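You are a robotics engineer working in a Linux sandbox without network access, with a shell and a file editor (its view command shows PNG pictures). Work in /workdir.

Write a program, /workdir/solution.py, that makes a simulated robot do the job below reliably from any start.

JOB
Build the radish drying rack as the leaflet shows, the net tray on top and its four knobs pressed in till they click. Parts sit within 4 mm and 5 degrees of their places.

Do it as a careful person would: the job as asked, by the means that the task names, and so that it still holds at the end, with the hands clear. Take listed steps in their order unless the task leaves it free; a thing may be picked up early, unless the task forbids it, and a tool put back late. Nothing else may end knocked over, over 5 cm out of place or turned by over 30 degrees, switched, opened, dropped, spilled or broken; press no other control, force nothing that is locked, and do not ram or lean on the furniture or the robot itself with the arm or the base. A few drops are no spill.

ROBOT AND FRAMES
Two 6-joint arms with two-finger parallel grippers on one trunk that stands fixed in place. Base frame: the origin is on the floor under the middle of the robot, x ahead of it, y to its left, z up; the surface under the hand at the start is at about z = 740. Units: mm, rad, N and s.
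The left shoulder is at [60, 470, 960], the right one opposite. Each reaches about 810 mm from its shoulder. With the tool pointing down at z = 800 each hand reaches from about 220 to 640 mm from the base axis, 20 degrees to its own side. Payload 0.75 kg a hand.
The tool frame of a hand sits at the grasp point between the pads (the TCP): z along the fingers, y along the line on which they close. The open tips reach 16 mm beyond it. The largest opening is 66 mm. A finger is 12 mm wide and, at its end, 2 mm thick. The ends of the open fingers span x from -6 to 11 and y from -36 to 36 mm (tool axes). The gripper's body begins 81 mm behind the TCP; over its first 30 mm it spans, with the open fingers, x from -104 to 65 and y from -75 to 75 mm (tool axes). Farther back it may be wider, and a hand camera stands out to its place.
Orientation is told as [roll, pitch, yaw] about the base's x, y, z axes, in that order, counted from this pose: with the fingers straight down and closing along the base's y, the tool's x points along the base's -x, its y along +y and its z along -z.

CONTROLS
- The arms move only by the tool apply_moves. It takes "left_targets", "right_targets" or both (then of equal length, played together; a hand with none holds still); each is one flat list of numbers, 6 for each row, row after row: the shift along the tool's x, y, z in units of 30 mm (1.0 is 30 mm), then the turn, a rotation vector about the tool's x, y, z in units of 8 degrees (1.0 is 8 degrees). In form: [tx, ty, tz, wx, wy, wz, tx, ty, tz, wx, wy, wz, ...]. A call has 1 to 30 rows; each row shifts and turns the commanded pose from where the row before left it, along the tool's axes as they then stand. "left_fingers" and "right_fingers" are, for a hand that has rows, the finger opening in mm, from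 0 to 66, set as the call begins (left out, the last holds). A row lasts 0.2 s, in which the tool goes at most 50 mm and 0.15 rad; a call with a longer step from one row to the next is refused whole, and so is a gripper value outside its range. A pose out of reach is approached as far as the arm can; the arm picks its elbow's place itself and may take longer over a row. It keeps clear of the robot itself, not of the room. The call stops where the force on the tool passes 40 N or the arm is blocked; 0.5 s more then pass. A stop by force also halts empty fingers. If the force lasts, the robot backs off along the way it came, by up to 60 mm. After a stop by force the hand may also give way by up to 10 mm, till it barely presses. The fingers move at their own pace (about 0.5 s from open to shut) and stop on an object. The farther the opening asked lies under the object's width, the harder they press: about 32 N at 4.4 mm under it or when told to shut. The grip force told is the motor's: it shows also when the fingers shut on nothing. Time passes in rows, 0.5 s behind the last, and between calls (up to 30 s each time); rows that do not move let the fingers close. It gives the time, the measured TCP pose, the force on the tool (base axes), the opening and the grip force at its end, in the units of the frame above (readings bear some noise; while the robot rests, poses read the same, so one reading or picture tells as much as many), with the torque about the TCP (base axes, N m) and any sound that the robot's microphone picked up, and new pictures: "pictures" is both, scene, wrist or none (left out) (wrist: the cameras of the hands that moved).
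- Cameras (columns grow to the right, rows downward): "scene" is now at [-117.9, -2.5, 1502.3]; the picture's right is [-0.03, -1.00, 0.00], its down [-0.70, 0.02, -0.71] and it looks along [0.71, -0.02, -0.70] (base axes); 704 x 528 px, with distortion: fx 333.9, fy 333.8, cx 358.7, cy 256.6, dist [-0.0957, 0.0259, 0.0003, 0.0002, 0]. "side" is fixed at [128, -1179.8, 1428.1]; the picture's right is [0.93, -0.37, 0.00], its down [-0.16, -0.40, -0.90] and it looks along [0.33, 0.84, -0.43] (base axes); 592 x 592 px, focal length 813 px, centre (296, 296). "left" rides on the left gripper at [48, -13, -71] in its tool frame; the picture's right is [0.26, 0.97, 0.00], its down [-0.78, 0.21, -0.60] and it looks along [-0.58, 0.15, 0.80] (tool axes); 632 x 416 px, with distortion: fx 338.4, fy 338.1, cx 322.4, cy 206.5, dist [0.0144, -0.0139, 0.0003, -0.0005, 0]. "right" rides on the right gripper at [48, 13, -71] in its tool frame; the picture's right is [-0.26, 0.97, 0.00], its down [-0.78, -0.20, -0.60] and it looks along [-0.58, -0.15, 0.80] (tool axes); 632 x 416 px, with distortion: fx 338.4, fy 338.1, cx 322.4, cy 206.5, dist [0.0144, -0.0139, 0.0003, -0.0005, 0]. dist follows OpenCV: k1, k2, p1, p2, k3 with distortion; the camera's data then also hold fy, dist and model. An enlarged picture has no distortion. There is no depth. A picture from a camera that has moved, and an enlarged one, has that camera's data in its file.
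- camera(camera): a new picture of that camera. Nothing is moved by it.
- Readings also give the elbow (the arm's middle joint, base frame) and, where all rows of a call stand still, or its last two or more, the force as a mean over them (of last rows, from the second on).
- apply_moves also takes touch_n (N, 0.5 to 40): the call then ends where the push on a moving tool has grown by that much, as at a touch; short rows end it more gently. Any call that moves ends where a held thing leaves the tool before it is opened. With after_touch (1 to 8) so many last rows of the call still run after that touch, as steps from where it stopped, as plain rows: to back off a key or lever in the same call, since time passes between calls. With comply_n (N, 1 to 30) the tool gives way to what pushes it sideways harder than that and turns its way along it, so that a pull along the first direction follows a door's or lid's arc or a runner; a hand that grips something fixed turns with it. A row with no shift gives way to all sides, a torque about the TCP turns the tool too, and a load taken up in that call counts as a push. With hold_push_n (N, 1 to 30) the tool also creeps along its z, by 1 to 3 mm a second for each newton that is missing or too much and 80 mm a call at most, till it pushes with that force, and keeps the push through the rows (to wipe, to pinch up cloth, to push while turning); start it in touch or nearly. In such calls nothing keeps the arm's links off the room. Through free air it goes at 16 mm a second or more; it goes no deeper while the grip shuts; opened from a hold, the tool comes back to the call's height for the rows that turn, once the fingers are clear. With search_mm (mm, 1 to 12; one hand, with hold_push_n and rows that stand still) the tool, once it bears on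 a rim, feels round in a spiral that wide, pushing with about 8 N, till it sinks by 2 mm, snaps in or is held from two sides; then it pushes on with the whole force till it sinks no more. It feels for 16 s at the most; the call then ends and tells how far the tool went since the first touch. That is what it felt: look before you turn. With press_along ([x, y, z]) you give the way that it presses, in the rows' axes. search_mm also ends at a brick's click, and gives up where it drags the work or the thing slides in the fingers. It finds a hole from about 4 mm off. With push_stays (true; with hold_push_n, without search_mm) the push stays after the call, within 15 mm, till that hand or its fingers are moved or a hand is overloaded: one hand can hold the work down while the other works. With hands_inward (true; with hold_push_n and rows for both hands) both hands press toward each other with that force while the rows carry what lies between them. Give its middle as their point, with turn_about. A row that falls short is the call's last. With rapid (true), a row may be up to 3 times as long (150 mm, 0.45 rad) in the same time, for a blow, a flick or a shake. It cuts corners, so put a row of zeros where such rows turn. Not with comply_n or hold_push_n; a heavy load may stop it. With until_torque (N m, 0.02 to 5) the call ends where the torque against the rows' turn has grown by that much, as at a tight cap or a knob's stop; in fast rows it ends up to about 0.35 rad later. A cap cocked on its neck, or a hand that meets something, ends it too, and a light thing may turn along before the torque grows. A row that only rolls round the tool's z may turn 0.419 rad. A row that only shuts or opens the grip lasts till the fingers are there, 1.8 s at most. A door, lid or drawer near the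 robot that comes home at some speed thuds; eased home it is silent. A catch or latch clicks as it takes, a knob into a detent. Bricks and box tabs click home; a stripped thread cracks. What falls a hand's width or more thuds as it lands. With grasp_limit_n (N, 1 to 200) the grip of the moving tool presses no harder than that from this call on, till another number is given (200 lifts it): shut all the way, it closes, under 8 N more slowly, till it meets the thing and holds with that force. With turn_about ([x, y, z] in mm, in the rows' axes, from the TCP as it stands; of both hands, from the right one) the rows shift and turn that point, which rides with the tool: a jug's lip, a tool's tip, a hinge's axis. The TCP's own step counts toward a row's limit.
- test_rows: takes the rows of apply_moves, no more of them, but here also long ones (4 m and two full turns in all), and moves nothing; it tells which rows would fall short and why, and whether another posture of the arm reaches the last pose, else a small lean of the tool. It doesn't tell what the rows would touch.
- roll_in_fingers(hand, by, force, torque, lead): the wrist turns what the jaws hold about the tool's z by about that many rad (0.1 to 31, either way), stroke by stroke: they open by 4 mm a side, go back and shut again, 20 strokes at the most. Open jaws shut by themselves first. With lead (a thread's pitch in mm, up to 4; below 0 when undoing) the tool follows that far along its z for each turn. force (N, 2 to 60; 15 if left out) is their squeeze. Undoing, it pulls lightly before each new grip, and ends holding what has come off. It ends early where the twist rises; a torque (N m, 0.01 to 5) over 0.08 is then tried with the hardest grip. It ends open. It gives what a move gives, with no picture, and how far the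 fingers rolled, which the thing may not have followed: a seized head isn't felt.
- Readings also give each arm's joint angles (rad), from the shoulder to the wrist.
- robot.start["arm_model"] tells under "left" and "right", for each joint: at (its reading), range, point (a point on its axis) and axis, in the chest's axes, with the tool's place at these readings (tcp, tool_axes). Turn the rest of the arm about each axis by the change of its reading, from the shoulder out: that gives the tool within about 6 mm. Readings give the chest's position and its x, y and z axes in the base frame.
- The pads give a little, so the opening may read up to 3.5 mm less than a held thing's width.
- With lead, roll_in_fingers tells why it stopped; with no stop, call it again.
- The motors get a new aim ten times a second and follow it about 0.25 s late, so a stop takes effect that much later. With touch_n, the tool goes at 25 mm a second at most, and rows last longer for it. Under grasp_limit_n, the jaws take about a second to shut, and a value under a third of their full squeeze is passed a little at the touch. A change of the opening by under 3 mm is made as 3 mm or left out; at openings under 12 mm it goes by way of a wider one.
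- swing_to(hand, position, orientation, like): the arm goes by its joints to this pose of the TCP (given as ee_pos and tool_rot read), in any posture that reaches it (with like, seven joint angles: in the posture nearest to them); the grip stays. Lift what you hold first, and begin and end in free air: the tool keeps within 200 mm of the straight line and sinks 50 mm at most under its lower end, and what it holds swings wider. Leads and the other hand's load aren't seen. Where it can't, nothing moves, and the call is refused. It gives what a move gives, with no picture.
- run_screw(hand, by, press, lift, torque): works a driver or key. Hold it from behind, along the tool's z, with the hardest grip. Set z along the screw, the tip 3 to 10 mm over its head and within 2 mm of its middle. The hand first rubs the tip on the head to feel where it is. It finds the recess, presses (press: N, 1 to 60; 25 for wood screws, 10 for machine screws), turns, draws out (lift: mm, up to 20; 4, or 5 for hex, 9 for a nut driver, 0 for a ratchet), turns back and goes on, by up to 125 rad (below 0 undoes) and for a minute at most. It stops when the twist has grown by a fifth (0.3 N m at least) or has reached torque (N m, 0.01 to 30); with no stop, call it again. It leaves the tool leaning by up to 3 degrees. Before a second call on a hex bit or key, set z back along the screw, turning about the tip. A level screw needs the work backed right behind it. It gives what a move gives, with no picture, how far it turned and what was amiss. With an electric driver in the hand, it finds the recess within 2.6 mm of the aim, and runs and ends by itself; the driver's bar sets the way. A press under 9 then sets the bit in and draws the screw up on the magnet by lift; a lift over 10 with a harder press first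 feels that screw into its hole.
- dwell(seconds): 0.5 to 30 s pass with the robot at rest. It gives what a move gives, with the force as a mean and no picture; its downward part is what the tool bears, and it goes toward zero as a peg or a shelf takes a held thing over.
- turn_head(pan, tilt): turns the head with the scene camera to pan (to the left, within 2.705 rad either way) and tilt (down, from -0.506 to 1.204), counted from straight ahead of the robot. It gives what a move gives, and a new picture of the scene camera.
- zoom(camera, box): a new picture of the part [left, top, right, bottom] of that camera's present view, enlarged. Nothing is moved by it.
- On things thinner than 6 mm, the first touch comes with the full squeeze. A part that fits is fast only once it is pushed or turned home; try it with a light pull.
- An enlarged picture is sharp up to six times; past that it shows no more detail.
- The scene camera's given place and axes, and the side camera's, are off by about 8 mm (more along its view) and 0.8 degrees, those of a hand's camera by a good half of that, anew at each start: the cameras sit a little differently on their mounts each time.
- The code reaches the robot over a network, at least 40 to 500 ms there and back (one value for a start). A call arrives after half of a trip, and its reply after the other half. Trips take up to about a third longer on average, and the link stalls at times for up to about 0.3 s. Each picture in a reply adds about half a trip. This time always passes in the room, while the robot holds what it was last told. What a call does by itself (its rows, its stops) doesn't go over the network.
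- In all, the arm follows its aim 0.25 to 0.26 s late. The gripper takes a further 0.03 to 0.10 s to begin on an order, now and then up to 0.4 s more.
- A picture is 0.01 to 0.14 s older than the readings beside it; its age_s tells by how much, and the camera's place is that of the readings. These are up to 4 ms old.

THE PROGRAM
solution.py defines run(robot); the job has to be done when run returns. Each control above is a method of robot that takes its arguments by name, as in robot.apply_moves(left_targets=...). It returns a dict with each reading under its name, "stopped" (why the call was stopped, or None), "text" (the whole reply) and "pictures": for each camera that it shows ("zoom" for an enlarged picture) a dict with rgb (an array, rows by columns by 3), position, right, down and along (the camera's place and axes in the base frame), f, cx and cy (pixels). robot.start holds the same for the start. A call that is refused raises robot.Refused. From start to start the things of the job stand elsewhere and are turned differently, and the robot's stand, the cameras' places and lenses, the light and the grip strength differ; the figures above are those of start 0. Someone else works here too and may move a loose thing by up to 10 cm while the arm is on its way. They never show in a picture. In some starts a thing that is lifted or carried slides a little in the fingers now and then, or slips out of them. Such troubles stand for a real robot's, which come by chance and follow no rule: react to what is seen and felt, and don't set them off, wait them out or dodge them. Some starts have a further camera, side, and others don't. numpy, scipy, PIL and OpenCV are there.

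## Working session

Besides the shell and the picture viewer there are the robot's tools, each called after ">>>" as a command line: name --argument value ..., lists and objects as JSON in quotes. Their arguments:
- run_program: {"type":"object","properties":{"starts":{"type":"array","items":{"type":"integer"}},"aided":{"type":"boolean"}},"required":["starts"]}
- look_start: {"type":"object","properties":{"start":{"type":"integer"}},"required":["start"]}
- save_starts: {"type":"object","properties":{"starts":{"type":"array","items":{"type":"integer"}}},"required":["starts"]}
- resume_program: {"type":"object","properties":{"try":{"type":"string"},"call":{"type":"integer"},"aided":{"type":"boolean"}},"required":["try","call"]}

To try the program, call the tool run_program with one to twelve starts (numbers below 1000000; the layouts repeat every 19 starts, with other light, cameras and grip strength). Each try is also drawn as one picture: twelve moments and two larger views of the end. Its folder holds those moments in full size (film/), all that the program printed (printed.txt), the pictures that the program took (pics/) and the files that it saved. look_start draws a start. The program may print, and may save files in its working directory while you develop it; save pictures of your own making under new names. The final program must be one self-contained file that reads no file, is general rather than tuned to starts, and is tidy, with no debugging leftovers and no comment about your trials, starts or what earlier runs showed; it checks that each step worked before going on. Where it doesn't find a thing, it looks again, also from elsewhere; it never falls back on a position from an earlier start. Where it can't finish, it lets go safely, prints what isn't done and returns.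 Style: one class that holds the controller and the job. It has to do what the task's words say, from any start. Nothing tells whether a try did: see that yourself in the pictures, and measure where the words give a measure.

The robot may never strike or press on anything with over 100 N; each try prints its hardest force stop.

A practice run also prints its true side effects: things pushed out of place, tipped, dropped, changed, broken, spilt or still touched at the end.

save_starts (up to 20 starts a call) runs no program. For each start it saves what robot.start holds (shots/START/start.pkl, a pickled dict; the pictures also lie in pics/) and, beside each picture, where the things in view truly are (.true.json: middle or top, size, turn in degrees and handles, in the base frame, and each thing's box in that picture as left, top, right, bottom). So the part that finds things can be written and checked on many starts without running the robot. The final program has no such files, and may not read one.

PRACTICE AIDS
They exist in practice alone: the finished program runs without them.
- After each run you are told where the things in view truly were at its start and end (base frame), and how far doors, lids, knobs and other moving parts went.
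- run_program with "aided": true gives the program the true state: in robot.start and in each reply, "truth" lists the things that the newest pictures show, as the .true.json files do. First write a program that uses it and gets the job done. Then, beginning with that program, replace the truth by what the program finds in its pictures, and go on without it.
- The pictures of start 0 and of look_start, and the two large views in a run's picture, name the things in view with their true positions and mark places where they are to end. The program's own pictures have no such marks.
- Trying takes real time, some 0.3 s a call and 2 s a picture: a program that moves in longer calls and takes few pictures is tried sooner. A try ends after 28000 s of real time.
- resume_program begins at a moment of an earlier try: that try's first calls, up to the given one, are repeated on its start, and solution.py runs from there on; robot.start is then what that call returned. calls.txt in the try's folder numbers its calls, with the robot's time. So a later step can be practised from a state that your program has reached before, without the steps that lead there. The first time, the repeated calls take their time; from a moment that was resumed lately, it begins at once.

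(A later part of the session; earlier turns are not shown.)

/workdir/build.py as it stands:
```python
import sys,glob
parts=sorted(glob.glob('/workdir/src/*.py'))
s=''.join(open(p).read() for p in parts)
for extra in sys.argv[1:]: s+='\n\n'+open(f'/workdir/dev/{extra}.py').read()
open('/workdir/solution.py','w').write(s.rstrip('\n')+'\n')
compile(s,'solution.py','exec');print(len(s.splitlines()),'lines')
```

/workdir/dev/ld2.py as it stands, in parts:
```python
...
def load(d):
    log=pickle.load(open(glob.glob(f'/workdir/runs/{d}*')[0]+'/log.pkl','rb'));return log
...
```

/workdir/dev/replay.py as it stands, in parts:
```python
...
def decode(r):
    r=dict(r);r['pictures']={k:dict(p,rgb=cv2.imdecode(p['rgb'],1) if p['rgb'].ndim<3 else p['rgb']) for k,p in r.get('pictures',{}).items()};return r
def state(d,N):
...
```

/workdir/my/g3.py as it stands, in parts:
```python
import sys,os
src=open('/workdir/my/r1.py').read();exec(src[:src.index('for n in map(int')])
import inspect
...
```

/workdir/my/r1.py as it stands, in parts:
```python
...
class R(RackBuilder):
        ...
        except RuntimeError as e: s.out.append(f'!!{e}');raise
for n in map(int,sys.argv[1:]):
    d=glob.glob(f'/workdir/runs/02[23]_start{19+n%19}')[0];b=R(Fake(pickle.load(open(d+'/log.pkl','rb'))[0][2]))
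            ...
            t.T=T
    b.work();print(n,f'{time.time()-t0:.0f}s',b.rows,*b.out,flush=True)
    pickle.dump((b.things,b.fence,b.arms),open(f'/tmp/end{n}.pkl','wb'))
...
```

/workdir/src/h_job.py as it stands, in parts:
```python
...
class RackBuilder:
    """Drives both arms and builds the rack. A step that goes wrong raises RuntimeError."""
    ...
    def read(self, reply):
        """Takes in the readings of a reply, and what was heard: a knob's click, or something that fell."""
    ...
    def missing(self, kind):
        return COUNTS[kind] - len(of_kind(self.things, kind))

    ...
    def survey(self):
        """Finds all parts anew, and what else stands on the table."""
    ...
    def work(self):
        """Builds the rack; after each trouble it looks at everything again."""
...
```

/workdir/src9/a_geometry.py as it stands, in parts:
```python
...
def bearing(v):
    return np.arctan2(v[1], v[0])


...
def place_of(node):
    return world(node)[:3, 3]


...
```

```bash
cd /workdir && cat > my/t1.py <<'EOF'
# survey of a logged try at a given call, with the present code
import sys;sys.path.insert(0,'/workdir/dev')
import lib,replay
from lib import *
d=sys.argv[1];D=glob.glob(f'/workdir/runs/{d}*')[0];log=pickle.load(open(D+'/log.pkl','rb'))
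st=replay.state(d,11)
for N in map(int,sys.argv[2:]):
    while log[N][0]!='turn_head': N+=1
    class Fake:
        start=log[0][2];n=N-1
        def __getattr__(s,name):
            def g(**k):
                Fake.n+=1;assert log[Fake.n][0]==name,(Fake.n,name,log[Fake.n][0]);return replay.decode(log[Fake.n][2])
            return g
    b=RackBuilder(Fake());b.__dict__.update(pickle.loads(pickle.dumps(st)));b.park=lambda *a:0;b.search_closely=lambda:0
    t0=time.time();b.survey()
    print(N,f'{time.time()-t0:.1f}s',{k:b.missing(k) for k in COUNTS if b.missing(k)},'; '.join(f'{t.kind} {place_of(t)[0]:.0f},{place_of(t)[1]:.0f},{place_of(t)[2]-740:.0f} {np.degrees(bearing(t.T[:,2])):.0f}' for t in b.things if t.parent is None))
    print('  truth',[(t['centre'],t['yaw']) for t in log[N][2]['truth'] if 'knob' in t['name']])
EOF
python my/t1.py 081_start115 608 740; SRC=/workdir/src9 python my/t1.py 081_start115 608
```

```text
610 5.5s {} drip tray 477,-62,0 -58; board 498,-281,-0 45; board 506,114,0 -8; knob 351,-174,12 175; knob 447,-321,12 -51; knob 433,15,12 88; knob 452,52,12 -114
  truth [([457.0, 62.0, 752.0], -27.0), ([461.0, -310.0, 752.0], 130.0), ([439.0, 33.0, 752.0], 178.0), ([356.0, -161.0, 752.0], 91.0)]
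742 4.9s {} drip tray 477,-62,0 80; board 498,-281,-0 44; board 506,114,-0 -39; knob 433,15,12 88; knob 452,52,12 -114
  truth [([457.0, 62.0, 752.0], -27.0), ([610.0, -78.0, 957.0], -92.0), ([439.0, 33.0, 752.0], 178.0), ([359.0, -17.0, 957.0], -114.0)]
610 5.3s {'knob': 2} drip tray 477,-62,0 -58; board 498,-281,-0 45; board 506,114,0 -8; knob 351,-174,12 175; knob 447,-321,12 -51
  truth [([457.0, 62.0, 752.0], -27.0), ([461.0, -310.0, 752.0], 130.0), ([439.0, 33.0, 752.0], 178.0), ([356.0, -161.0, 752.0], 91.0)]
```

```bash
cd /workdir && cat > my/r6.py <<'EOF'
# rehearsal from the state of a logged try
import sys
src=open('/workdir/my/r1.py').read();exec(src[:src.index('for n in map(int')])
import replay
for a in sys.argv[1:]:
    d,N=a.split('@');D=glob.glob(f'/workdir/runs/{d}*')[0];b=R(Fake(pickle.load(open(D+'/log.pkl','rb'))[0][2]))
    b.__dict__.update(replay.state(d,int(N)));b.out=[];b.rows=0;b.surveyed=False;b.calibrated=True;t0=time.time()
    b.work();print(a,f'{time.time()-t0:.0f}s',b.rows,*b.out,flush=True)
EOF
(OMP_NUM_THREADS=1 OPENBLAS_NUM_THREADS=1 python my/r6.py 081_start45@95 075_start140@93 074_start121@103 > /tmp/r6.txt 2>&1; OMP_NUM_THREADS=1 OPENBLAS_NUM_THREADS=1 python my/r1.py 0 1 2 3 4 5 > /tmp/ra.txt 2>&1) & (OMP_NUM_THREADS=1 OPENBLAS_NUM_THREADS=1 python my/r1.py 6 7 8 9 10 11 12 13 14 15 16 17 18 > /tmp/rb.txt 2>&1) & sleep 560; cat /tmp/r6.txt /tmp/ra.txt /tmp/rb.txt | grep -v "is built" | cut -c1-330
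```

```text
081_start45@95 12s 1751 p:L1.1 p:R3.1 k@470,-460:R7.4(13.4>10.3) p:R1.0 p:R0.9 s:L1.4 p:L0.9 p:L0.8 p:R1.1 p:L1.7 n:R1.9 k:L3.4 k:R3.2 k:R2.8 k:R2.8
Not done: lower posts, slatted tray, upper posts, net tray, knobs (too many values to unpack (expected 2)).
075_start140@93 6s 21
Not done: lower posts, slatted tray, upper posts, net tray, knobs (too many values to unpack (expected 2)).
074_start121@103 5s 0
0 69s 2115 cal7 cal7 d562,88,165>520,85,75:l k@370,240:L2.3 p:L1.3 p:L0.9 p:R1.4 p:R1.0 s:L1.0 p:L1.2 p:L1.0 p:R1.8 p:R2.2 n:R4.2(10.3>13.5) k:L3.2 k:L2.9 k:R3.0 k:L3.2
1 50s 2164 cal7 cal6 d594,-52,73>560,-80,105:r k@450,380:L10.4(13.4>10.9) p:L1.9 p:L1.0 p:R1.6 p:R0.9 s:L6.4(13.4>14.2) p:L2.4 p:L1.5 p:R1.9 p:R1.4 n:R2.0 k:L2.9 k:L3.6 k:R3.7 k:R3.3
6 41s 2313 cal7 cal7 d557,28,2>560,-35,105:r k@430,-620:R0.9 p:L1.8 p:L1.0 p:R2.9 p:R0.9 s:L4.3(8.6>13.8) p:L1.8 p:L1.1 p:R2.5 p:R1.8 n:R2.6 k:L2.9 k:R3.1 k:R3.1 k@450,-380:R7.5 k:R2.8
7 55s 2327 cal7 cal7 d507,34,107>480,25,90:l k@450,-520:R1.6 p:L1.0 p:R3.0 k@470,-440:R10.4(13.4>11.2) p:R1.0 p:R0.9 s:L1.4 p:L1.0 p:L0.8 p:R1.1 p:L1.7 n:R1.9 k:L3.4 k:R3.2 k:R2.7 k:R2.8
8 66s 2124 cal7 cal7 d495,62,143>440,70,90:l k@430,620:L1.2 p:L1.0 p:L1.0 p:R1.1 p:R1.0 s:L0.9 p:L0.9 p:L0.8 p:R1.1 p:R1.7 n:R2.8 k:L2.9 k:L2.7 k:R3.2 k:R2.8
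9 83s 2240 cal7 cal7 d574,97,123>520,40,90:l k@350,100:L1.8 p:L1.1 p:L0.9 p:R1.6 p:R0.9 s:L1.7(12.5>13.3) p:L1.1 p:L0.9 p:R2.2 p:R1.3 n:R2.7 k:L3.6 k:L3.0 k:R3.2 k:L3.1
10 101s 2236 cal7 cal7 d458,-82,88>480,-50,105:r k@390,260:L0.9 k@350,-180:R1.2 p:L1.0 p:L0.9 p:R1.2 p:R1.0 s:L2.0(11.8>13.4) p:L1.0 p:L1.1 p:R1.1 p:R0.8 n:R1.6 k:L2.9 k:L3.4 k:R3.1 k:R3.2
11 59s 2038 cal7 cal7 d524,-103,100>480,-125,90:r p:R1.5 p:L1.0 p:R1.1 p:R1.1 s:L4.2(12.6>13.9) p:L2.0 p:L1.2 p:R0.9 p:R0.9 n:R0.9 k:L3.0 k:L3.8 k:R3.5 k:R3.2
12 33s 2153 cal7 cal7 d546,69,21>500,25,75:l k@350,120:L1.4 p:L1.5 p:L0.9 p:R1.1 p:R1.0 s:L1.5 p:L1.7 p:L0.9 p:R1.1 p:R1.0 n:R2.2 k:L3.0 k:L2.7 k:R3.7 k:L3.8
13 57s 2137 cal7 cal7 d575,182,71>520,220,90:l k@350,240:L1.2 k@370,160:L1.3 p:L1.1 p:L1.0 p:L1.3 p:L1.2 s:L0.9 p:L1.0 p:L1.0 p:L1.9 p:R2.6 n:L11.5(14.8>9.2) k:L3.2 k:L3.0 k:L3.8 k:R3.0
14 55s 2375 cal7 cal7 d580,63,19>500,55,165:l k@310,160:L1.9 k@430,620:L2.1 k@450,540:L5.0 p:L2.0 p:L1.0 p:R2.7(10.8>13.4) p:R1.0 s:L1.2 p:L2.8 p:L0.8 p:R2.5 p:R1.1 n:R3.4(9.2>13.6) k:L3.0 k:L4.0 k:R3.0 k:L2.9
```

```bash
cd /workdir && sleep 240; cat /tmp/ra.txt /tmp/rb.txt | grep -v "is built" | cut -c1-330 | grep -E "^(2|3|4|5|15|16|17|18|Not) "; pgrep -f r1.py | wc -l
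```

```text
2 38s 2363 cal7 cal7 d479,-39,95>460,-35,90:r k@310,120:L1.2 k@430,-600:R1.2 p:L1.1 p:L1.1 p:R0.9 p:R0.9 s:L2.0(10.1>13.4) p:L1.4 p:L2.3(13.4>9.1) p:R1.4 p:R1.1 n:R1.4 k:L2.8 k:L2.8 k:R2.7 k@450,380:L1.5 k:L3.0
3 45s 2217 cal7 cal7 d467,98,5>480,70,165:l k@390,-240:R3.1 p:L1.6 p:L1.0 p:R1.8 p:R1.0 s:L1.1 p:L1.9 p:L0.8 p:R1.8 p:R1.1 n:R3.0 k:L3.4 k:L2.9 k:R3.0 k:R3.4
4 87s 2190 cal7 cal7 d514,-13,163>460,25,90:l k@430,360:L2.0 k@410,460:L8.3 p:L0.9 p:L0.9 p:R1.0 p:R0.9 s:L1.1 p:L0.9 p:L0.9 p:R1.1 p:R1.6 n:R1.9 k:L2.9 k:L2.7 k:R3.0 k:R4.6
5 67s 2226 cal7 cal7 d561,33,42>500,25,90:r k@430,320:L2.8 k@330,160:L1.2 p:L1.1 p:L0.9 p:R1.4 p:R0.9 s:L1.3 p:L1.0 p:L0.8 p:R1.3 p:R0.9 n:R2.2 k:L2.9 k:L3.1 k:R3.3 k:L5.0
15 106s 2282 cal7 cal7 k@350,200:L1.7 k@450,480:L0.8 k@330,-160:R1.6 d562,-121,1>480,-80,105:r p:L1.4 p:L1.5 p:R1.1 p:R1.0 s:L2.9(12.1>13.6) p:L1.4 p:L1.6 p:R1.1 p:R0.8 n:R1.0 k:L2.9 k:L2.9 k:R3.2 k:R3.3
16 48s 2332 cal7 cal7 d516,180,175>460,115,60:l k@330,180:L1.8 k@370,240:L3.6 k@350,740:L1.7 p:L1.2 p:L1.0 p:R1.1 p:R1.0 s:L0.9 p:L1.3 p:L0.9 p:R1.2 p:R1.1 n:R4.3(11.5>13.7) k:L3.7 k:L4.5 k:L3.5 k:L2.9
17 38s 2040 cal7 cal7 d532,-29,81>460,-35,90:r k@390,240:L1.1 p:L1.1 p:L0.9 p:R0.9 p:R1.0 s:L2.1 p:L1.4 p:L1.2 p:R1.0 p:R1.1 n:R1.4 k:L2.8 k:L3.1 k:R2.8 k:R4.2
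18 54s 2416 cal7 cal7 p:L1.4 p:L0.9 p:R1.6 p:R0.9 k@430,-620:R1.7 s:L2.4 p:L0.9 p:R1.7 p:L1.7 k@450,380:L7.3 k@450,540:L9.9 p:R4.0 n:R1.4 k:L3.0 k:L2.9 k:R3.0 k:L6.4
0
```

```bash
cd /workdir && SRC=/workdir/src9 python my/r1.py 18 | cut -c1-330; python build.py dbg w && awk 'length>120' src/*.py | wc -l
```

```text
The rack is built and its four knobs have clicked.
18 54s 2332 cal7 cal7 p:L1.4 p:L0.9 p:R1.6 p:R0.9 k@430,-620:R1.7 s:L2.4 p:L1.2 p:L0.9 k@450,380:L8.4 k@450,540:L9.9 p:R1.7 p:R1.4 n:R1.4 k:L3.0 k:L2.9 k:R3.0 k:L6.4
2312 lines
0
```

>>> run_program --starts '[115,45,124,147,152,153,154,155,156,157,158,159]' --aided true

```text
start 115: the program ran to its end; ended at 1392 s after 783 calls; force stops 0; side effects: none; picture: runs/085_start115/film.png
truly, at the start (base frame, mm): drip tray middle [592.0, -52.0, 756.0], turned 73.0 degrees; slatted tray middle [666.0, 328.0, 756.0], turned 61.0 degrees; net tray middle [526.0, -505.0, 756.0], turned -72.0 degrees; bamboo post middle [486.0, 127.0, 785.0], turned -90.0 degrees; bamboo post middle [486.0, -267.0, 785.0], turned -90.0 degrees; bamboo post middle [534.0, 127.0, 785.0], turned -90.0 degrees; bamboo post middle [534.0, -267.0, 785.0], turned -90.0 degrees; bamboo post middle [582.0, 127.0, 785.0], turned -90.0 degrees; bamboo post middle [582.0, -267.0, 785.0], turned -90.0 degrees; bamboo post middle [630.0, 127.0, 785.0], turned -90.0 degrees; bamboo post middle [630.0, -267.0, 785.0], turned -90.0 degrees; corner knob middle [365.0, -60.0, 752.0], turned -105.0 degrees; corner knob middle [461.0, -310.0, 752.0], turned 130.0 degrees; corner knob middle [443.0, 60.0, 752.0], turned -88.0 degrees; corner knob middle [426.0, -148.0, 752.0], turned 107.0 degrees; peg board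 middle [510.0, -267.0, 748.0], turned -90.0 degrees
truly, at the end (base frame, mm): drip tray middle [490.0, -68.0, 756.0], turned 105.0 degrees; slatted tray middle [490.0, -68.0, 846.0], turned 105.0 degrees; net tray middle [490.0, -69.0, 936.0], turned -76.0 degrees; bamboo post middle [528.0, 55.0, 801.0], turned -76.0 degrees; bamboo post middle [584.0, -157.0, 801.0], turned -105.0 degrees; bamboo post middle [396.0, 21.0, 801.0], turned -124.0 degrees; bamboo post middle [452.0, -192.0, 801.0], turned -74.0 degrees; bamboo post middle [528.0, 55.0, 891.0], turned -108.0 degrees; bamboo post middle [583.0, -158.0, 891.0], turned -88.0 degrees; bamboo post middle [397.0, 21.0, 891.0], turned -122.0 degrees; bamboo post middle [452.0, -192.0, 891.0], turned -61.0 degrees; corner knob middle [528.0, 55.0, 957.0], turned 58.0 degrees; corner knob middle [452.0, -192.0, 957.0], turned -121.0 degrees; corner knob middle [397.0, 21.0, 957.0], turned 136.0 degrees; corner knob middle [583.0, -158.0, 957.0], turned -74.0 degrees
The rack is built and its four knobs have clicked.
784 calls 1391s cpu 369 | 105:the drip tray is not where it was

start 45: the program ran to its end; ended at 1442 s after 900 calls; force stops 0; side effects: none; picture: runs/085_start45/film.png
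truly, at the start (base frame, mm): drip tray middle [498.0, 20.0, 756.0], turned -73.0 degrees; slatted tray middle [492.0, 481.0, 756.0], turned -138.0 degrees; net tray middle [548.0, -322.0, 756.0], turned 175.0 degrees; bamboo post middle [428.0, 213.0, 785.0], turned -85.0 degrees; bamboo post middle [436.0, -167.0, 785.0], turned -90.0 degrees; bamboo post middle [475.0, 217.0, 785.0], turned -85.0 degrees; bamboo post middle [484.0, -167.0, 785.0], turned -90.0 degrees; bamboo post middle [523.0, 220.0, 785.0], turned -85.0 degrees; bamboo post middle [532.0, -167.0, 785.0], turned -90.0 degrees; bamboo post middle [571.0, 224.0, 785.0], turned -85.0 degrees; bamboo post middle [580.0, -167.0, 785.0], turned -90.0 degrees; corner knob middle [349.0, 36.0, 752.0], turned -54.0 degrees; corner knob middle [311.0, -253.0, 752.0], turned 125.0 degrees; corner knob middle [342.0, 265.0, 752.0], turned 12.0 degrees; corner knob middle [677.0, -108.0, 752.0], turned -157.0 degrees; peg board middle [452.0, 215.0, 748.0], turned -85.0 degrees
truly, at the end (base frame, mm): drip tray middle [470.0, 8.0, 756.0], turned -88.0 degrees; slatted tray middle [470.0, 8.0, 846.0], turned 92.0 degrees; net tray middle [469.0, 8.0, 936.0], turned -88.0 degrees; bamboo post middle [535.0, 120.0, 801.0], turned -58.0 degrees; bamboo post middle [541.0, -100.0, 801.0], turned -104.0 degrees; bamboo post middle [535.0, 120.0, 891.0], turned -74.0 degrees; bamboo post middle [405.0, -104.0, 801.0], turned -65.0 degrees; bamboo post middle [399.0, 116.0, 891.0], turned -106.0 degrees; bamboo post middle [541.0, -100.0, 891.0], turned -118.0 degrees; bamboo post middle [405.0, -104.0, 891.0], turned -74.0 degrees; bamboo post middle [399.0, 116.0, 801.0], turned -120.0 degrees; corner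 knob middle [540.0, -100.0, 957.0], turned -102.0 degrees; corner knob middle [398.0, 116.0, 957.0], turned -173.0 degrees; corner knob middle [534.0, 120.0, 957.0], turned 92.0 degrees; corner knob middle [404.0, -104.0, 957.0], turned -58.0 degrees
The rack is built and its four knobs have clicked.
901 calls 1442s cpu 239 | 62:the right arm stopped: stopped in row 29 (right hand): the held thing left the tool; the commanded pose is now the measured one | 139:a post does not stand upright | 282:the knob cannot be set down as it is held

start 124: the program ran to its end; ended at 1295 s after 760 calls; force stops 0; side effects: none; picture: runs/085_start124/film.png
truly, at the start (base frame, mm): drip tray middle [459.0, -74.0, 756.0], turned 88.0 degrees; slatted tray middle [449.0, 397.0, 756.0], turned -11.0 degrees; net tray middle [482.0, -506.0, 756.0], turned -113.0 degrees; bamboo post middle [499.0, 179.0, 785.0], turned -85.0 degrees; bamboo post middle [398.0, -270.0, 785.0], turned -84.0 degrees; bamboo post middle [547.0, 183.0, 785.0], turned -85.0 degrees; bamboo post middle [446.0, -265.0, 785.0], turned -84.0 degrees; bamboo post middle [595.0, 187.0, 785.0], turned -85.0 degrees; bamboo post middle [493.0, -259.0, 785.0], turned -84.0 degrees; bamboo post middle [643.0, 191.0, 785.0], turned -85.0 degrees; bamboo post middle [541.0, -254.0, 785.0], turned -84.0 degrees; corner knob middle [341.0, -54.0, 752.0], turned -74.0 degrees; corner knob middle [300.0, 69.0, 752.0], turned 6.0 degrees; corner knob middle [386.0, 101.0, 752.0], turned -109.0 degrees; corner knob middle [298.0, -107.0, 752.0], turned -98.0 degrees; peg board middle [422.0, -267.0, 748.0], turned -84.0 degrees
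truly, at the end (base frame, mm): drip tray middle [463.0, -20.0, 756.0], turned 90.0 degrees; slatted tray middle [462.0, -20.0, 846.0], turned -90.0 degrees; net tray middle [462.0, -20.0, 936.0], turned -90.0 degrees; bamboo post middle [531.0, 90.0, 801.0], turned -101.0 degrees; bamboo post middle [530.0, -130.0, 801.0], turned -77.0 degrees; bamboo post middle [395.0, 90.0, 801.0], turned -102.0 degrees; bamboo post middle [394.0, -130.0, 801.0], turned -75.0 degrees; bamboo post middle [531.0, 90.0, 891.0], turned -90.0 degrees; bamboo post middle [530.0, -130.0, 891.0], turned -76.0 degrees; bamboo post middle [395.0, 91.0, 891.0], turned -104.0 degrees; bamboo post middle [394.0, -129.0, 891.0], turned -61.0 degrees; corner knob middle [395.0, 91.0, 957.0], turned 83.0 degrees; corner knob middle [394.0, -129.0, 957.0], turned -177.0 degrees; corner knob middle [531.0, 90.0, 957.0], turned 110.0 degrees; corner knob middle [530.0, -130.0, 957.0], turned -92.0 degrees
The rack is built and its four knobs have clicked.
761 calls 1294s cpu 441 | 514:the net tray is not where it was

start 147: the program ran to its end; ended at 1618 s after 796 calls; force stops 0; side effects: none; picture: runs/085_start147/film.png
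truly, at the start (base frame, mm): drip tray middle [597.0, 70.0, 756.0], turned -161.0 degrees; slatted tray middle [511.0, 414.0, 756.0], turned 4.0 degrees; net tray middle [483.0, -295.0, 756.0], turned 32.0 degrees; bamboo post middle [420.0, 271.0, 785.0], turned -91.0 degrees; bamboo post middle [436.0, -117.0, 785.0], turned -90.0 degrees; bamboo post middle [468.0, 270.0, 785.0], turned -91.0 degrees; bamboo post middle [484.0, -117.0, 785.0], turned -90.0 degrees; bamboo post middle [516.0, 269.0, 785.0], turned -91.0 degrees; bamboo post middle [532.0, -117.0, 785.0], turned -90.0 degrees; bamboo post middle [564.0, 269.0, 785.0], turned -91.0 degrees; bamboo post middle [580.0, -117.0, 785.0], turned -90.0 degrees; corner knob middle [341.0, 27.0, 752.0], turned -84.0 degrees; corner knob middle [389.0, -37.0, 752.0], turned -20.0 degrees; corner knob middle [671.0, 263.0, 752.0], turned -179.0 degrees; corner knob middle [312.0, -51.0, 752.0], turned 130.0 degrees; peg board middle [460.0, -117.0, 748.0], turned -90.0 degrees
truly, at the end (base frame, mm): drip tray middle [443.0, 71.0, 756.0], turned -89.0 degrees; slatted tray middle [443.0, 71.0, 846.0], turned -89.0 degrees; net tray middle [443.0, 70.0, 936.0], turned 91.0 degrees; bamboo post middle [510.0, 182.0, 801.0], turned -44.0 degrees; bamboo post middle [513.0, -38.0, 801.0], turned -70.0 degrees; bamboo post middle [374.0, 180.0, 801.0], turned -105.0 degrees; bamboo post middle [377.0, -40.0, 801.0], turned -74.0 degrees; bamboo post middle [509.0, 181.0, 891.0], turned -90.0 degrees; bamboo post middle [512.0, -39.0, 891.0], turned -72.0 degrees; bamboo post middle [374.0, 180.0, 891.0], turned -105.0 degrees; bamboo post middle [376.0, -40.0, 891.0], turned -89.0 degrees; corner knob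 middle [509.0, 181.0, 957.0], turned 125.0 degrees; corner knob middle [376.0, -41.0, 957.0], turned -111.0 degrees; corner knob middle [373.0, 179.0, 957.0], turned 79.0 degrees; corner knob middle [512.0, -39.0, 957.0], turned -145.0 degrees
The rack is built and its four knobs have clicked.
797 calls 1616s cpu 368 | 108:the knob is not where it was | 364:the slatted tray slipped out of the left hand

start 152: the program ran to its end; ended at 1462 s after 818 calls; force stops 0; side effects: none; picture: runs/085_start152/film.png
truly, at the start (base frame, mm): drip tray middle [574.0, 85.0, 756.0], turned -15.0 degrees; slatted tray middle [491.0, 512.0, 756.0], turned 179.0 degrees; net tray middle [468.0, -360.0, 756.0], turned 138.0 degrees; bamboo post middle [538.0, 327.0, 785.0], turned -77.0 degrees; bamboo post middle [500.0, -123.0, 785.0], turned -81.0 degrees; bamboo post middle [585.0, 338.0, 785.0], turned -77.0 degrees; bamboo post middle [548.0, -116.0, 785.0], turned -81.0 degrees; bamboo post middle [632.0, 348.0, 785.0], turned -77.0 degrees; bamboo post middle [595.0, -109.0, 785.0], turned -81.0 degrees; bamboo post middle [679.0, 359.0, 785.0], turned -77.0 degrees; bamboo post middle [643.0, -102.0, 785.0], turned -81.0 degrees; corner knob middle [377.0, 154.0, 752.0], turned 60.0 degrees; corner knob middle [396.0, 19.0, 752.0], turned -104.0 degrees; corner knob middle [388.0, 69.0, 752.0], turned -1.0 degrees; corner knob middle [313.0, -167.0, 752.0], turned -12.0 degrees; peg board middle [561.0, 332.0, 748.0], turned -77.0 degrees
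truly, at the end (base frame, mm): drip tray middle [451.0, 68.0, 756.0], turned -87.0 degrees; slatted tray middle [451.0, 68.0, 846.0], turned 93.0 degrees; net tray middle [451.0, 69.0, 936.0], turned 93.0 degrees; bamboo post middle [513.0, 182.0, 801.0], turned -86.0 degrees; bamboo post middle [525.0, -38.0, 801.0], turned -87.0 degrees; bamboo post middle [377.0, 174.0, 801.0], turned -110.0 degrees; bamboo post middle [389.0, -45.0, 801.0], turned -69.0 degrees; bamboo post middle [513.0, 182.0, 891.0], turned -87.0 degrees; bamboo post middle [525.0, -38.0, 891.0], turned -70.0 degrees; bamboo post middle [377.0, 175.0, 891.0], turned -103.0 degrees; bamboo post middle [389.0, -45.0, 891.0], turned -72.0 degrees; corner knob middle [389.0, -45.0, 957.0], turned -157.0 degrees; corner knob middle [513.0, 182.0, 957.0], turned 127.0 degrees; corner knob middle [377.0, 175.0, 957.0], turned 46.0 degrees; corner knob middle [525.0, -37.0, 957.0], turned -94.0 degrees
The rack is built and its four knobs have clicked.
819 calls 1461s cpu 410

start 153: the program ran to its end; ended at 1407 s after 848 calls; force stops 0; side effects: none; picture: runs/085_start153/film.png
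truly, at the start (base frame, mm): drip tray middle [592.0, -52.0, 756.0], turned 73.0 degrees; slatted tray middle [666.0, 328.0, 756.0], turned 61.0 degrees; net tray middle [525.0, -505.0, 756.0], turned -72.0 degrees; bamboo post middle [486.0, 127.0, 785.0], turned -90.0 degrees; bamboo post middle [486.0, -267.0, 785.0], turned -90.0 degrees; bamboo post middle [534.0, 127.0, 785.0], turned -90.0 degrees; bamboo post middle [534.0, -267.0, 785.0], turned -90.0 degrees; bamboo post middle [582.0, 127.0, 785.0], turned -90.0 degrees; bamboo post middle [582.0, -267.0, 785.0], turned -90.0 degrees; bamboo post middle [630.0, 127.0, 785.0], turned -90.0 degrees; bamboo post middle [630.0, -267.0, 785.0], turned -90.0 degrees; corner knob middle [365.0, -60.0, 752.0], turned -105.0 degrees; corner knob middle [461.0, -310.0, 752.0], turned 130.0 degrees; corner knob middle [443.0, 60.0, 752.0], turned -88.0 degrees; corner knob middle [426.0, -148.0, 752.0], turned 107.0 degrees; peg board middle [510.0, -267.0, 748.0], turned -90.0 degrees
truly, at the end (base frame, mm): drip tray middle [446.0, -54.0, 756.0], turned 91.0 degrees; slatted tray middle [445.0, -55.0, 846.0], turned 91.0 degrees; net tray middle [445.0, -55.0, 936.0], turned -89.0 degrees; bamboo post middle [513.0, 56.0, 801.0], turned -91.0 degrees; bamboo post middle [515.0, -164.0, 801.0], turned -27.0 degrees; bamboo post middle [376.0, 55.0, 801.0], turned -84.0 degrees; bamboo post middle [379.0, -165.0, 801.0], turned -90.0 degrees; bamboo post middle [512.0, 56.0, 891.0], turned -89.0 degrees; bamboo post middle [515.0, -164.0, 891.0], turned -90.0 degrees; bamboo post middle [376.0, 54.0, 891.0], turned -120.0 degrees; bamboo post middle [379.0, -166.0, 891.0], turned -60.0 degrees; corner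 knob middle [378.0, -166.0, 957.0], turned -17.0 degrees; corner knob middle [514.0, -165.0, 957.0], turned -91.0 degrees; corner knob middle [512.0, 55.0, 957.0], turned 125.0 degrees; corner knob middle [376.0, 54.0, 957.0], turned 123.0 degrees
The rack is built and its four knobs have clicked.
849 calls 1406s cpu 348 | 681:the knob is not where it was

start 154: the program ran to its end; ended at 1086 s after 690 calls; force stops 0; side effects: none; picture: runs/085_start154/film.png
truly, at the start (base frame, mm): drip tray middle [487.0, -50.0, 756.0], turned -85.0 degrees; slatted tray middle [485.0, 442.0, 756.0], turned -134.0 degrees; net tray middle [515.0, -418.0, 756.0], turned 132.0 degrees; bamboo post middle [550.0, 144.0, 785.0], turned -81.0 degrees; bamboo post middle [463.0, -217.0, 785.0], turned -91.0 degrees; bamboo post middle [597.0, 151.0, 785.0], turned -81.0 degrees; bamboo post middle [511.0, -218.0, 785.0], turned -91.0 degrees; bamboo post middle [645.0, 159.0, 785.0], turned -81.0 degrees; bamboo post middle [559.0, -218.0, 785.0], turned -91.0 degrees; bamboo post middle [692.0, 166.0, 785.0], turned -81.0 degrees; bamboo post middle [607.0, -219.0, 785.0], turned -91.0 degrees; corner knob middle [392.0, 162.0, 752.0], turned 158.0 degrees; corner knob middle [316.0, -134.0, 752.0], turned 140.0 degrees; corner knob middle [407.0, 244.0, 752.0], turned -27.0 degrees; corner knob middle [336.0, 101.0, 752.0], turned 123.0 degrees; peg board middle [487.0, -217.0, 748.0], turned -91.0 degrees
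truly, at the end (base frame, mm): drip tray middle [486.0, -50.0, 756.0], turned -85.0 degrees; slatted tray middle [487.0, -50.0, 846.0], turned -85.0 degrees; net tray middle [486.0, -50.0, 936.0], turned -85.0 degrees; bamboo post middle [545.0, 65.0, 801.0], turned -99.0 degrees; bamboo post middle [563.0, -154.0, 801.0], turned -98.0 degrees; bamboo post middle [410.0, 54.0, 801.0], turned -119.0 degrees; bamboo post middle [427.0, -165.0, 801.0], turned -84.0 degrees; bamboo post middle [546.0, 65.0, 891.0], turned -103.0 degrees; bamboo post middle [563.0, -155.0, 891.0], turned -101.0 degrees; bamboo post middle [410.0, 54.0, 891.0], turned -159.0 degrees; bamboo post middle [428.0, -166.0, 891.0], turned -130.0 degrees; corner knob middle [410.0, 54.0, 957.0], turned 95.0 degrees; corner knob middle [563.0, -155.0, 957.0], turned -85.0 degrees; corner knob middle [546.0, 65.0, 957.0], turned 94.0 degrees; corner knob middle [427.0, -166.0, 957.0], turned -172.0 degrees
The rack is built and its four knobs have clicked.
691 calls 1086s cpu 116

start 155: the program ran to its end; ended at 1315 s after 780 calls; force stops 0; side effects: none; picture: runs/085_start155/film.png
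truly, at the start (base frame, mm): drip tray middle [469.0, 99.0, 756.0], turned 6.0 degrees; slatted tray middle [549.0, 465.0, 756.0], turned -86.0 degrees; net tray middle [492.0, -373.0, 756.0], turned 33.0 degrees; bamboo post middle [377.0, 260.0, 785.0], turned -101.0 degrees; bamboo post middle [468.0, -137.0, 785.0], turned -93.0 degrees; bamboo post middle [424.0, 251.0, 785.0], turned -101.0 degrees; bamboo post middle [516.0, -140.0, 785.0], turned -93.0 degrees; bamboo post middle [471.0, 241.0, 785.0], turned -101.0 degrees; bamboo post middle [564.0, -142.0, 785.0], turned -93.0 degrees; bamboo post middle [518.0, 232.0, 785.0], turned -101.0 degrees; bamboo post middle [612.0, -145.0, 785.0], turned -93.0 degrees; corner knob middle [367.0, -79.0, 752.0], turned -89.0 degrees; corner knob middle [288.0, -74.0, 752.0], turned -129.0 degrees; corner knob middle [690.0, 209.0, 752.0], turned -28.0 degrees; corner knob middle [514.0, -57.0, 752.0], turned -160.0 degrees; peg board middle [492.0, -139.0, 748.0], turned -93.0 degrees
truly, at the end (base frame, mm): drip tray middle [507.0, 57.0, 756.0], turned -15.0 degrees; slatted tray middle [507.0, 57.0, 846.0], turned 165.0 degrees; net tray middle [507.0, 57.0, 936.0], turned -15.0 degrees; bamboo post middle [631.0, 95.0, 801.0], turned -149.0 degrees; bamboo post middle [596.0, -37.0, 801.0], turned -30.0 degrees; bamboo post middle [419.0, 151.0, 801.0], turned -120.0 degrees; bamboo post middle [383.0, 20.0, 801.0], turned -64.0 degrees; bamboo post middle [631.0, 94.0, 891.0], turned -76.0 degrees; bamboo post middle [596.0, -37.0, 891.0], turned -30.0 degrees; bamboo post middle [419.0, 152.0, 891.0], turned -105.0 degrees; bamboo post middle [383.0, 20.0, 891.0], turned -75.0 degrees; corner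 knob middle [383.0, 21.0, 957.0], turned -86.0 degrees; corner knob middle [631.0, 94.0, 957.0], turned 117.0 degrees; corner knob middle [419.0, 152.0, 957.0], turned 59.0 degrees; corner knob middle [595.0, -37.0, 957.0], turned -74.0 degrees
The rack is built and its four knobs have clicked.
781 calls 1314s cpu 190

start 156: the program ran to its end; ended at 1322 s after 795 calls; force stops 0; side effects: none; picture: runs/085_start156/film.png
truly, at the start (base frame, mm): drip tray middle [512.0, -11.0, 756.0], turned 163.0 degrees; slatted tray middle [552.0, 510.0, 756.0], turned 90.0 degrees; net tray middle [522.0, -398.0, 756.0], turned 90.0 degrees; bamboo post middle [498.0, 272.0, 785.0], turned -92.0 degrees; bamboo post middle [528.0, -178.0, 785.0], turned -95.0 degrees; bamboo post middle [546.0, 270.0, 785.0], turned -92.0 degrees; bamboo post middle [576.0, -182.0, 785.0], turned -95.0 degrees; bamboo post middle [594.0, 268.0, 785.0], turned -92.0 degrees; bamboo post middle [624.0, -186.0, 785.0], turned -95.0 degrees; bamboo post middle [642.0, 267.0, 785.0], turned -92.0 degrees; bamboo post middle [672.0, -190.0, 785.0], turned -95.0 degrees; corner knob middle [414.0, 180.0, 752.0], turned -51.0 degrees; corner knob middle [383.0, -283.0, 752.0], turned 149.0 degrees; corner knob middle [658.0, 146.0, 752.0], turned -154.0 degrees; corner knob middle [334.0, -58.0, 752.0], turned -57.0 degrees; peg board middle [522.0, 271.0, 748.0], turned -92.0 degrees
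truly, at the end (base frame, mm): drip tray middle [478.0, 12.0, 756.0], turned 93.0 degrees; slatted tray middle [478.0, 13.0, 846.0], turned 93.0 degrees; net tray middle [478.0, 13.0, 936.0], turned 93.0 degrees; bamboo post middle [540.0, 126.0, 801.0], turned -98.0 degrees; bamboo post middle [552.0, -94.0, 801.0], turned -78.0 degrees; bamboo post middle [404.0, 118.0, 801.0], turned -117.0 degrees; bamboo post middle [416.0, -101.0, 801.0], turned -67.0 degrees; bamboo post middle [540.0, 127.0, 891.0], turned -117.0 degrees; bamboo post middle [552.0, -93.0, 891.0], turned -73.0 degrees; bamboo post middle [404.0, 119.0, 891.0], turned -117.0 degrees; bamboo post middle [416.0, -101.0, 891.0], turned -72.0 degrees; corner knob middle [404.0, 119.0, 957.0], turned -136.0 degrees; corner knob middle [552.0, -93.0, 957.0], turned -81.0 degrees; corner knob middle [540.0, 126.0, 957.0], turned -144.0 degrees; corner knob middle [416.0, -101.0, 957.0], turned 151.0 degrees
The rack is built and its four knobs have clicked.
796 calls 1321s cpu 423 | 91:the knob slipped out of the left hand

start 157: the program ran to its end; ended at 1401 s after 783 calls; force stops 0; side effects: none; picture: runs/085_start157/film.png
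truly, at the start (base frame, mm): drip tray middle [561.0, 42.0, 756.0], turned -137.0 degrees; slatted tray middle [538.0, 455.0, 756.0], turned -13.0 degrees; net tray middle [470.0, -414.0, 756.0], turned 139.0 degrees; bamboo post middle [416.0, 250.0, 785.0], turned -98.0 degrees; bamboo post middle [438.0, -171.0, 785.0], turned -91.0 degrees; bamboo post middle [464.0, 244.0, 785.0], turned -98.0 degrees; bamboo post middle [486.0, -172.0, 785.0], turned -91.0 degrees; bamboo post middle [511.0, 237.0, 785.0], turned -98.0 degrees; bamboo post middle [534.0, -173.0, 785.0], turned -91.0 degrees; bamboo post middle [559.0, 230.0, 785.0], turned -98.0 degrees; bamboo post middle [582.0, -174.0, 785.0], turned -91.0 degrees; corner knob middle [370.0, 65.0, 752.0], turned 165.0 degrees; corner knob middle [290.0, -85.0, 752.0], turned -62.0 degrees; corner knob middle [334.0, 133.0, 752.0], turned 135.0 degrees; corner knob middle [375.0, -34.0, 752.0], turned 54.0 degrees; peg board middle [440.0, 247.0, 748.0], turned -98.0 degrees
truly, at the end (base frame, mm): drip tray middle [445.0, 32.0, 756.0], turned -89.0 degrees; slatted tray middle [445.0, 32.0, 846.0], turned -89.0 degrees; net tray middle [444.0, 32.0, 936.0], turned 91.0 degrees; bamboo post middle [511.0, 143.0, 801.0], turned -104.0 degrees; bamboo post middle [514.0, -77.0, 801.0], turned -78.0 degrees; bamboo post middle [375.0, 142.0, 801.0], turned -120.0 degrees; bamboo post middle [378.0, -79.0, 801.0], turned -67.0 degrees; bamboo post middle [511.0, 143.0, 891.0], turned -106.0 degrees; bamboo post middle [514.0, -77.0, 891.0], turned -79.0 degrees; bamboo post middle [375.0, 142.0, 891.0], turned -89.0 degrees; bamboo post middle [378.0, -79.0, 891.0], turned -73.0 degrees; corner knob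 middle [514.0, -77.0, 957.0], turned -100.0 degrees; corner knob middle [378.0, -79.0, 957.0], turned 167.0 degrees; corner knob middle [511.0, 143.0, 957.0], turned 43.0 degrees; corner knob middle [375.0, 141.0, 957.0], turned 81.0 degrees
The rack is built and its four knobs have clicked.
784 calls 1400s cpu 352

start 158: the program ran to its end; ended at 1357 s after 864 calls; force stops 0; side effects: none; picture: runs/085_start158/film.png
truly, at the start (base frame, mm): drip tray middle [564.0, 6.0, 756.0], turned 1.0 degrees; slatted tray middle [486.0, 343.0, 756.0], turned 165.0 degrees; net tray middle [536.0, -404.0, 756.0], turned 177.0 degrees; bamboo post middle [496.0, 159.0, 785.0], turned -79.0 degrees; bamboo post middle [506.0, -231.0, 785.0], turned -93.0 degrees; bamboo post middle [543.0, 168.0, 785.0], turned -79.0 degrees; bamboo post middle [554.0, -233.0, 785.0], turned -93.0 degrees; bamboo post middle [590.0, 178.0, 785.0], turned -79.0 degrees; bamboo post middle [602.0, -235.0, 785.0], turned -93.0 degrees; bamboo post middle [638.0, 187.0, 785.0], turned -79.0 degrees; bamboo post middle [650.0, -238.0, 785.0], turned -93.0 degrees; corner knob middle [376.0, -68.0, 752.0], turned -49.0 degrees; corner knob middle [465.0, -133.0, 752.0], turned 38.0 degrees; corner knob middle [339.0, 174.0, 752.0], turned 123.0 degrees; corner knob middle [359.0, -383.0, 752.0], turned 83.0 degrees; peg board middle [520.0, 164.0, 748.0], turned -79.0 degrees
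truly, at the end (base frame, mm): drip tray middle [446.0, -39.0, 756.0], turned 89.0 degrees; slatted tray middle [446.0, -39.0, 846.0], turned 89.0 degrees; net tray middle [446.0, -39.0, 936.0], turned -91.0 degrees; bamboo post middle [516.0, 70.0, 801.0], turned -117.0 degrees; bamboo post middle [512.0, -150.0, 801.0], turned -33.0 degrees; bamboo post middle [380.0, 72.0, 801.0], turned -107.0 degrees; bamboo post middle [376.0, -148.0, 801.0], turned -76.0 degrees; bamboo post middle [516.0, 70.0, 891.0], turned -109.0 degrees; bamboo post middle [512.0, -150.0, 891.0], turned -91.0 degrees; bamboo post middle [380.0, 72.0, 891.0], turned -121.0 degrees; bamboo post middle [376.0, -147.0, 891.0], turned -62.0 degrees; corner knob middle [375.0, -147.0, 957.0], turned -111.0 degrees; corner knob middle [511.0, -150.0, 957.0], turned -109.0 degrees; corner knob middle [516.0, 70.0, 957.0], turned 84.0 degrees; corner knob middle [380.0, 73.0, 957.0], turned -151.0 degrees
The rack is built and its four knobs have clicked.
865 calls 1357s cpu 237

start 159: the program ran to its end; ended at 1280 s after 753 calls; force stops 0; side effects: none; picture: runs/085_start159/film.png
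truly, at the start (base frame, mm): drip tray middle [499.0, 20.0, 756.0], turned -73.0 degrees; slatted tray middle [492.0, 481.0, 756.0], turned -138.0 degrees; net tray middle [548.0, -322.0, 756.0], turned 175.0 degrees; bamboo post middle [428.0, 212.0, 785.0], turned -85.0 degrees; bamboo post middle [436.0, -167.0, 785.0], turned -90.0 degrees; bamboo post middle [476.0, 216.0, 785.0], turned -85.0 degrees; bamboo post middle [484.0, -167.0, 785.0], turned -90.0 degrees; bamboo post middle [523.0, 220.0, 785.0], turned -85.0 degrees; bamboo post middle [532.0, -167.0, 785.0], turned -90.0 degrees; bamboo post middle [571.0, 224.0, 785.0], turned -85.0 degrees; bamboo post middle [580.0, -167.0, 785.0], turned -90.0 degrees; corner knob middle [349.0, 36.0, 752.0], turned -54.0 degrees; corner knob middle [311.0, -253.0, 752.0], turned 125.0 degrees; corner knob middle [342.0, 265.0, 752.0], turned 12.0 degrees; corner knob middle [677.0, -108.0, 752.0], turned -157.0 degrees; peg board middle [452.0, 214.0, 748.0], turned -85.0 degrees
truly, at the end (base frame, mm): drip tray middle [452.0, 11.0, 756.0], turned -89.0 degrees; slatted tray middle [451.0, 11.0, 846.0], turned 91.0 degrees; net tray middle [451.0, 11.0, 936.0], turned -89.0 degrees; bamboo post middle [517.0, 122.0, 801.0], turned -85.0 degrees; bamboo post middle [522.0, -97.0, 801.0], turned -69.0 degrees; bamboo post middle [517.0, 122.0, 891.0], turned -88.0 degrees; bamboo post middle [386.0, -101.0, 801.0], turned -59.0 degrees; bamboo post middle [381.0, 119.0, 891.0], turned -119.0 degrees; bamboo post middle [522.0, -98.0, 891.0], turned -103.0 degrees; bamboo post middle [386.0, -101.0, 891.0], turned -74.0 degrees; bamboo post middle [381.0, 119.0, 801.0], turned -26.0 degrees; corner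 knob middle [522.0, -98.0, 957.0], turned -77.0 degrees; corner knob middle [381.0, 119.0, 957.0], turned -160.0 degrees; corner knob middle [517.0, 122.0, 957.0], turned 88.0 degrees; corner knob middle [386.0, -101.0, 957.0], turned -88.0 degrees
The rack is built and its four knobs have clicked.
754 calls 1280s cpu 205 | 201:the knob cannot be set down as it is held
```

```bash
cd /workdir; for s in 45 156 159; do echo == $s; grep -n -B9 -A4 '!!!' runs/085_start$s/dbg.txt | cut -c1-190 | grep -v "neighbour\|square\|mount\|calibrated" ; done | head -90
```

```text
== 45
18-[48 146s] survey {} net tray 539,-324,0; slatted tray 487,481,0; drip tray 491,19,0; board 445,214,-0; board 452,-168,0; knob 340,267,12; knob 345,32,12; knob 300,-250,12; knob 667,-112,1
19-[48 146s] MOVE knob 344.7 32.4 751.6 -> 450.0 -540.0 751.6 right cost 1.3 tilt-in-hand 102
20-[51 185s]   look r knob rel -0.2 -1.7 0.5 moved -0.1 -1.6 0.0 a=0.81/88 all=0.81/88 
22-[55 189s]     settle z=19.1 n=1 off 0.6 0.3 0.3 F 1.5 2.7 -0.5
23-[56 191s]   grip 23.1
24-[59 194s]     lift n=3 -0.2 -0.6 29.6 F 4.5 4.4 -2.7
25-[60 195s]   look r   hold 1.6 -0.6 -1.1 0.0 0.4 0.1 a=0.69/120 w=23.1 tilt 90 t90 z782 
26-[62 208s] HEARD thud
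27:[62 208s] !!! the right arm stopped: stopped in row 29 (right hand): the held thing left the tool; the commanded pose is now the measured one < send<drive<travel<leave<leave<move<move
28-[69 217s] survey {} net tray 539,-324,-0; slatted tray 487,481,0; drip tray 491,19,0; board 445,214,0; board 452,-168,0; knob 340,266,12; knob 452,-542,12; knob 300,-250,12; knob 667,-112
29-[69 217s] BASE 491.3 19.5 740.0 -73
30-[71 255s]   look l drip tray rel 0.9 0.9 0.1 moved 0.8 0.9 -0.0 a=0.96/150 all=0.96/150 
--
52-[123 327s]     glide n=2 from 0.2 0.5 4.9 to -0.5 0.8 0.1 F 0.3 -0.4 3.3
53-[125 330s]     LEAN 1.7 true t1 z801 sway  went 0.2 0.8 -19.6 level 35 a=0.73 all=0.80
54-[127 333s]     LEAN 1.7 true t1 z801 sway  went 0.1 0.6 -26.7 level 28 a=0.62 all=0.75
55-[129 335s]     LEAN 1.4 true t1 z801 sway  went -0.2 0.4 -30.4 level 24 a=0.67 all=0.77
56-[131 337s]     LEAN 1.5 true t1 z801 sway  went -0.5 0.4 -31.1 level 23 a=0.66 all=0.77
57-[133 339s]     LEAN 1.4 true t1 z801 sway  went -0.7 0.3 -31.4 level 23 a=0.64 all=0.76
58-[135 340s]     LEAN 1.3 true t1 z801 sway  went -0.8 0.2 -31.7 level 23 a=0.71 all=0.80
59-[138 344s]     lift n=3 0.2 0.6 30.0 F -0.5 -0.1 -2.1
60-[139 345s]   grip 17.2
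61:[139 345s] !!! a post does not stand upright < stroke<stroke<lower<lower<leave<leave<move
62-[145 358s] survey {} net tray 539,-324,-0; slatted tray 487,481,0; drip tray 462,8,0; board 445,216,0; board 452,-168,0; knob 340,267,12; knob 452,-542,12; knob 300,-250,12; knob 667,-112
63-[145 358s] PUT BACK post
64-[148 378s]   look l board rel 0.8 -0.1 0.4 moved 0.7 0.0 -0.0 a=0.93/107 all=0.93/107  hold 0.0 0.1 0.0 0.2 -0.1 -0.3 a=0.34/142
65-[149 379s]     settle z=34.0 n=1 off 0.0 -0.1 1.1 F 2.8 -1.8 -0.8
--
128-[271 543s]   look r post rel -0.0 -0.9 -0.1 moved -0.0 -1.1 0.1 a=0.80/95 all=0.84/283 
129-[271 543s]   left OK -109.6 -68.0 32.1 tilt 0.3
130-[271 543s] MOVE knob 667.1 -112.1 751.6 -> 470.0 -460.0 751.6 right cost 7.3 tilt-in-hand 135
131-[273 549s]   look r knob rel 0.5 1.5 1.5 moved -0.2 1.1 0.0 a=0.81/101 all=0.81/101 
133-[277 554s]     settle z=20.0 n=1 off 0.2 0.4 0.7 F -4.6 -3.9 1.4
134-[278 555s]   grip 23.1
135-[281 559s]     lift n=3 1.0 1.9 35.8 F 6.0 4.0 -1.8
136-[282 560s]   look r   hold 0.4 -0.2 -1.9 0.3 0.0 0.2 a=0.60/149 w=23.1 tilt 91 t91 z788 
137:[282 560s] !!! the knob cannot be set down as it is held < leave<leave<move<move<lay_aside<clear_site<advance
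138-[289 578s] survey {} net tray 539,-324,0; slatted tray 487,481,0; drip tray 463,7,0; board 445,216,0; board 453,-168,0; knob 340,267,12; knob 452,-542,12; knob 300,-250,12 built 3
139-[289 578s] PUT BACK knob
140-[292 600s]   look r   hold 0.0 0.0 0.0 -0.0 -0.0 -0.0 a=0.49/143 w=23.1 tilt 90 t90 z782 
141-[293 601s]     settle z=41.6 n=1 off 0.3 -0.1 1.0 F -1.3 -0.4 0.3
== 156
30-[75 206s]   lower True -0.7 -0.3 0.3 -0.4 0.3 0.5
31-[78 210s]   look l knob rel -0.3 2.5 -0.5 moved -0.3 2.3 0.0 a=0.96/91 all=0.96/91 
32-[78 210s] MOVE knob 645.0 140.5 751.6 -> 450.0 340.0 751.6 left cost 8.1 tilt-in-hand 108
33-[80 244s]   look l knob rel -2.6 -0.1 -0.3 moved -2.3 -0.1 0.0 a=0.98/101 all=0.98/101 
35-[85 249s]     settle z=20.5 n=2 off 0.2 -0.6 -0.9 F -4.4 2.2 0.8
36-[86 251s]   grip 33.0
37-[89 255s]     lift n=3 -0.3 0.2 29.8 F 5.8 -2.1 -1.7
38-[90 256s]   look l   hold -0.8 -2.5 0.8 0.3 -0.3 0.1 a=0.85/135 w=32.6 tilt 90 t90 z782 
39:[91 260s] !!! the knob slipped out of the left hand < send<drive<travel<leave<leave<move<move
40-[97 268s] survey {} net tray 510,-402,-0; slatted tray 543,508,0; drip tray 501,-15,-0; board 512,267,0; board 540,-184,-0; knob 325,-65,12; knob 391,201,12; knob 368,-285,12; knob 567,87
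41-[97 268s] MOVE knob 567.0 87.2 751.6 -> 450.0 340.0 751.6 left cost 6.5 tilt-in-hand 90
42-[99 306s]   look l knob rel -1.9 -0.7 0.5 moved -2.0 -0.6 0.0 a=0.92/86 all=0.92/86 
== 159
89-[188 419s]   look r post rel -0.2 -0.2 0.3 moved -0.5 -0.5 0.4 a=0.78/95 all=0.86/256 
90-[188 419s]   left OK -110.1 -68.4 32.4 tilt 0.0
91-[188 419s] MOVE knob 683.3 -114.0 751.6 -> 470.0 -460.0 751.6 right cost 14.3 tilt-in-hand 135
92-[190 425s]   look r knob rel -0.5 0.7 1.2 moved -0.5 0.6 0.0 a=0.99/103 all=0.99/103 
94-[196 431s]     settle z=20.0 n=3 off 0.4 -0.0 -1.1 F 2.5 1.0 0.2
95-[197 433s]   grip 23.0
96-[200 436s]     lift n=3 4.9 2.1 52.0 F 6.4 3.8 -2.6
97-[201 437s]   look r   hold 0.4 2.4 -1.2 0.3 0.3 0.6 a=0.73/147 w=23.0 tilt 92 t91 z804 
98:[201 437s] !!! the knob cannot be set down as it is held < leave<leave<move<move<lay_aside<clear_site<advance
99-[208 456s] survey {} net tray 557,-325,0; slatted tray 503,479,-0; drip tray 461,8,0; board 462,212,0; board 469,-170,0; knob 357,264,12; knob 450,-541,12; knob 317,-253,12 built 3
100-[208 456s] PUT BACK knob
101-[211 478s]   look r   hold -0.1 0.1 0.3 -0.1 -0.0 -0.0 a=0.42/154 w=23.0 tilt 90 t90 z783 
102-[213 479s]     settle z=41.6 n=2 off 1.4 -0.5 -0.3 F -3.4 -0.5 -0.1
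```

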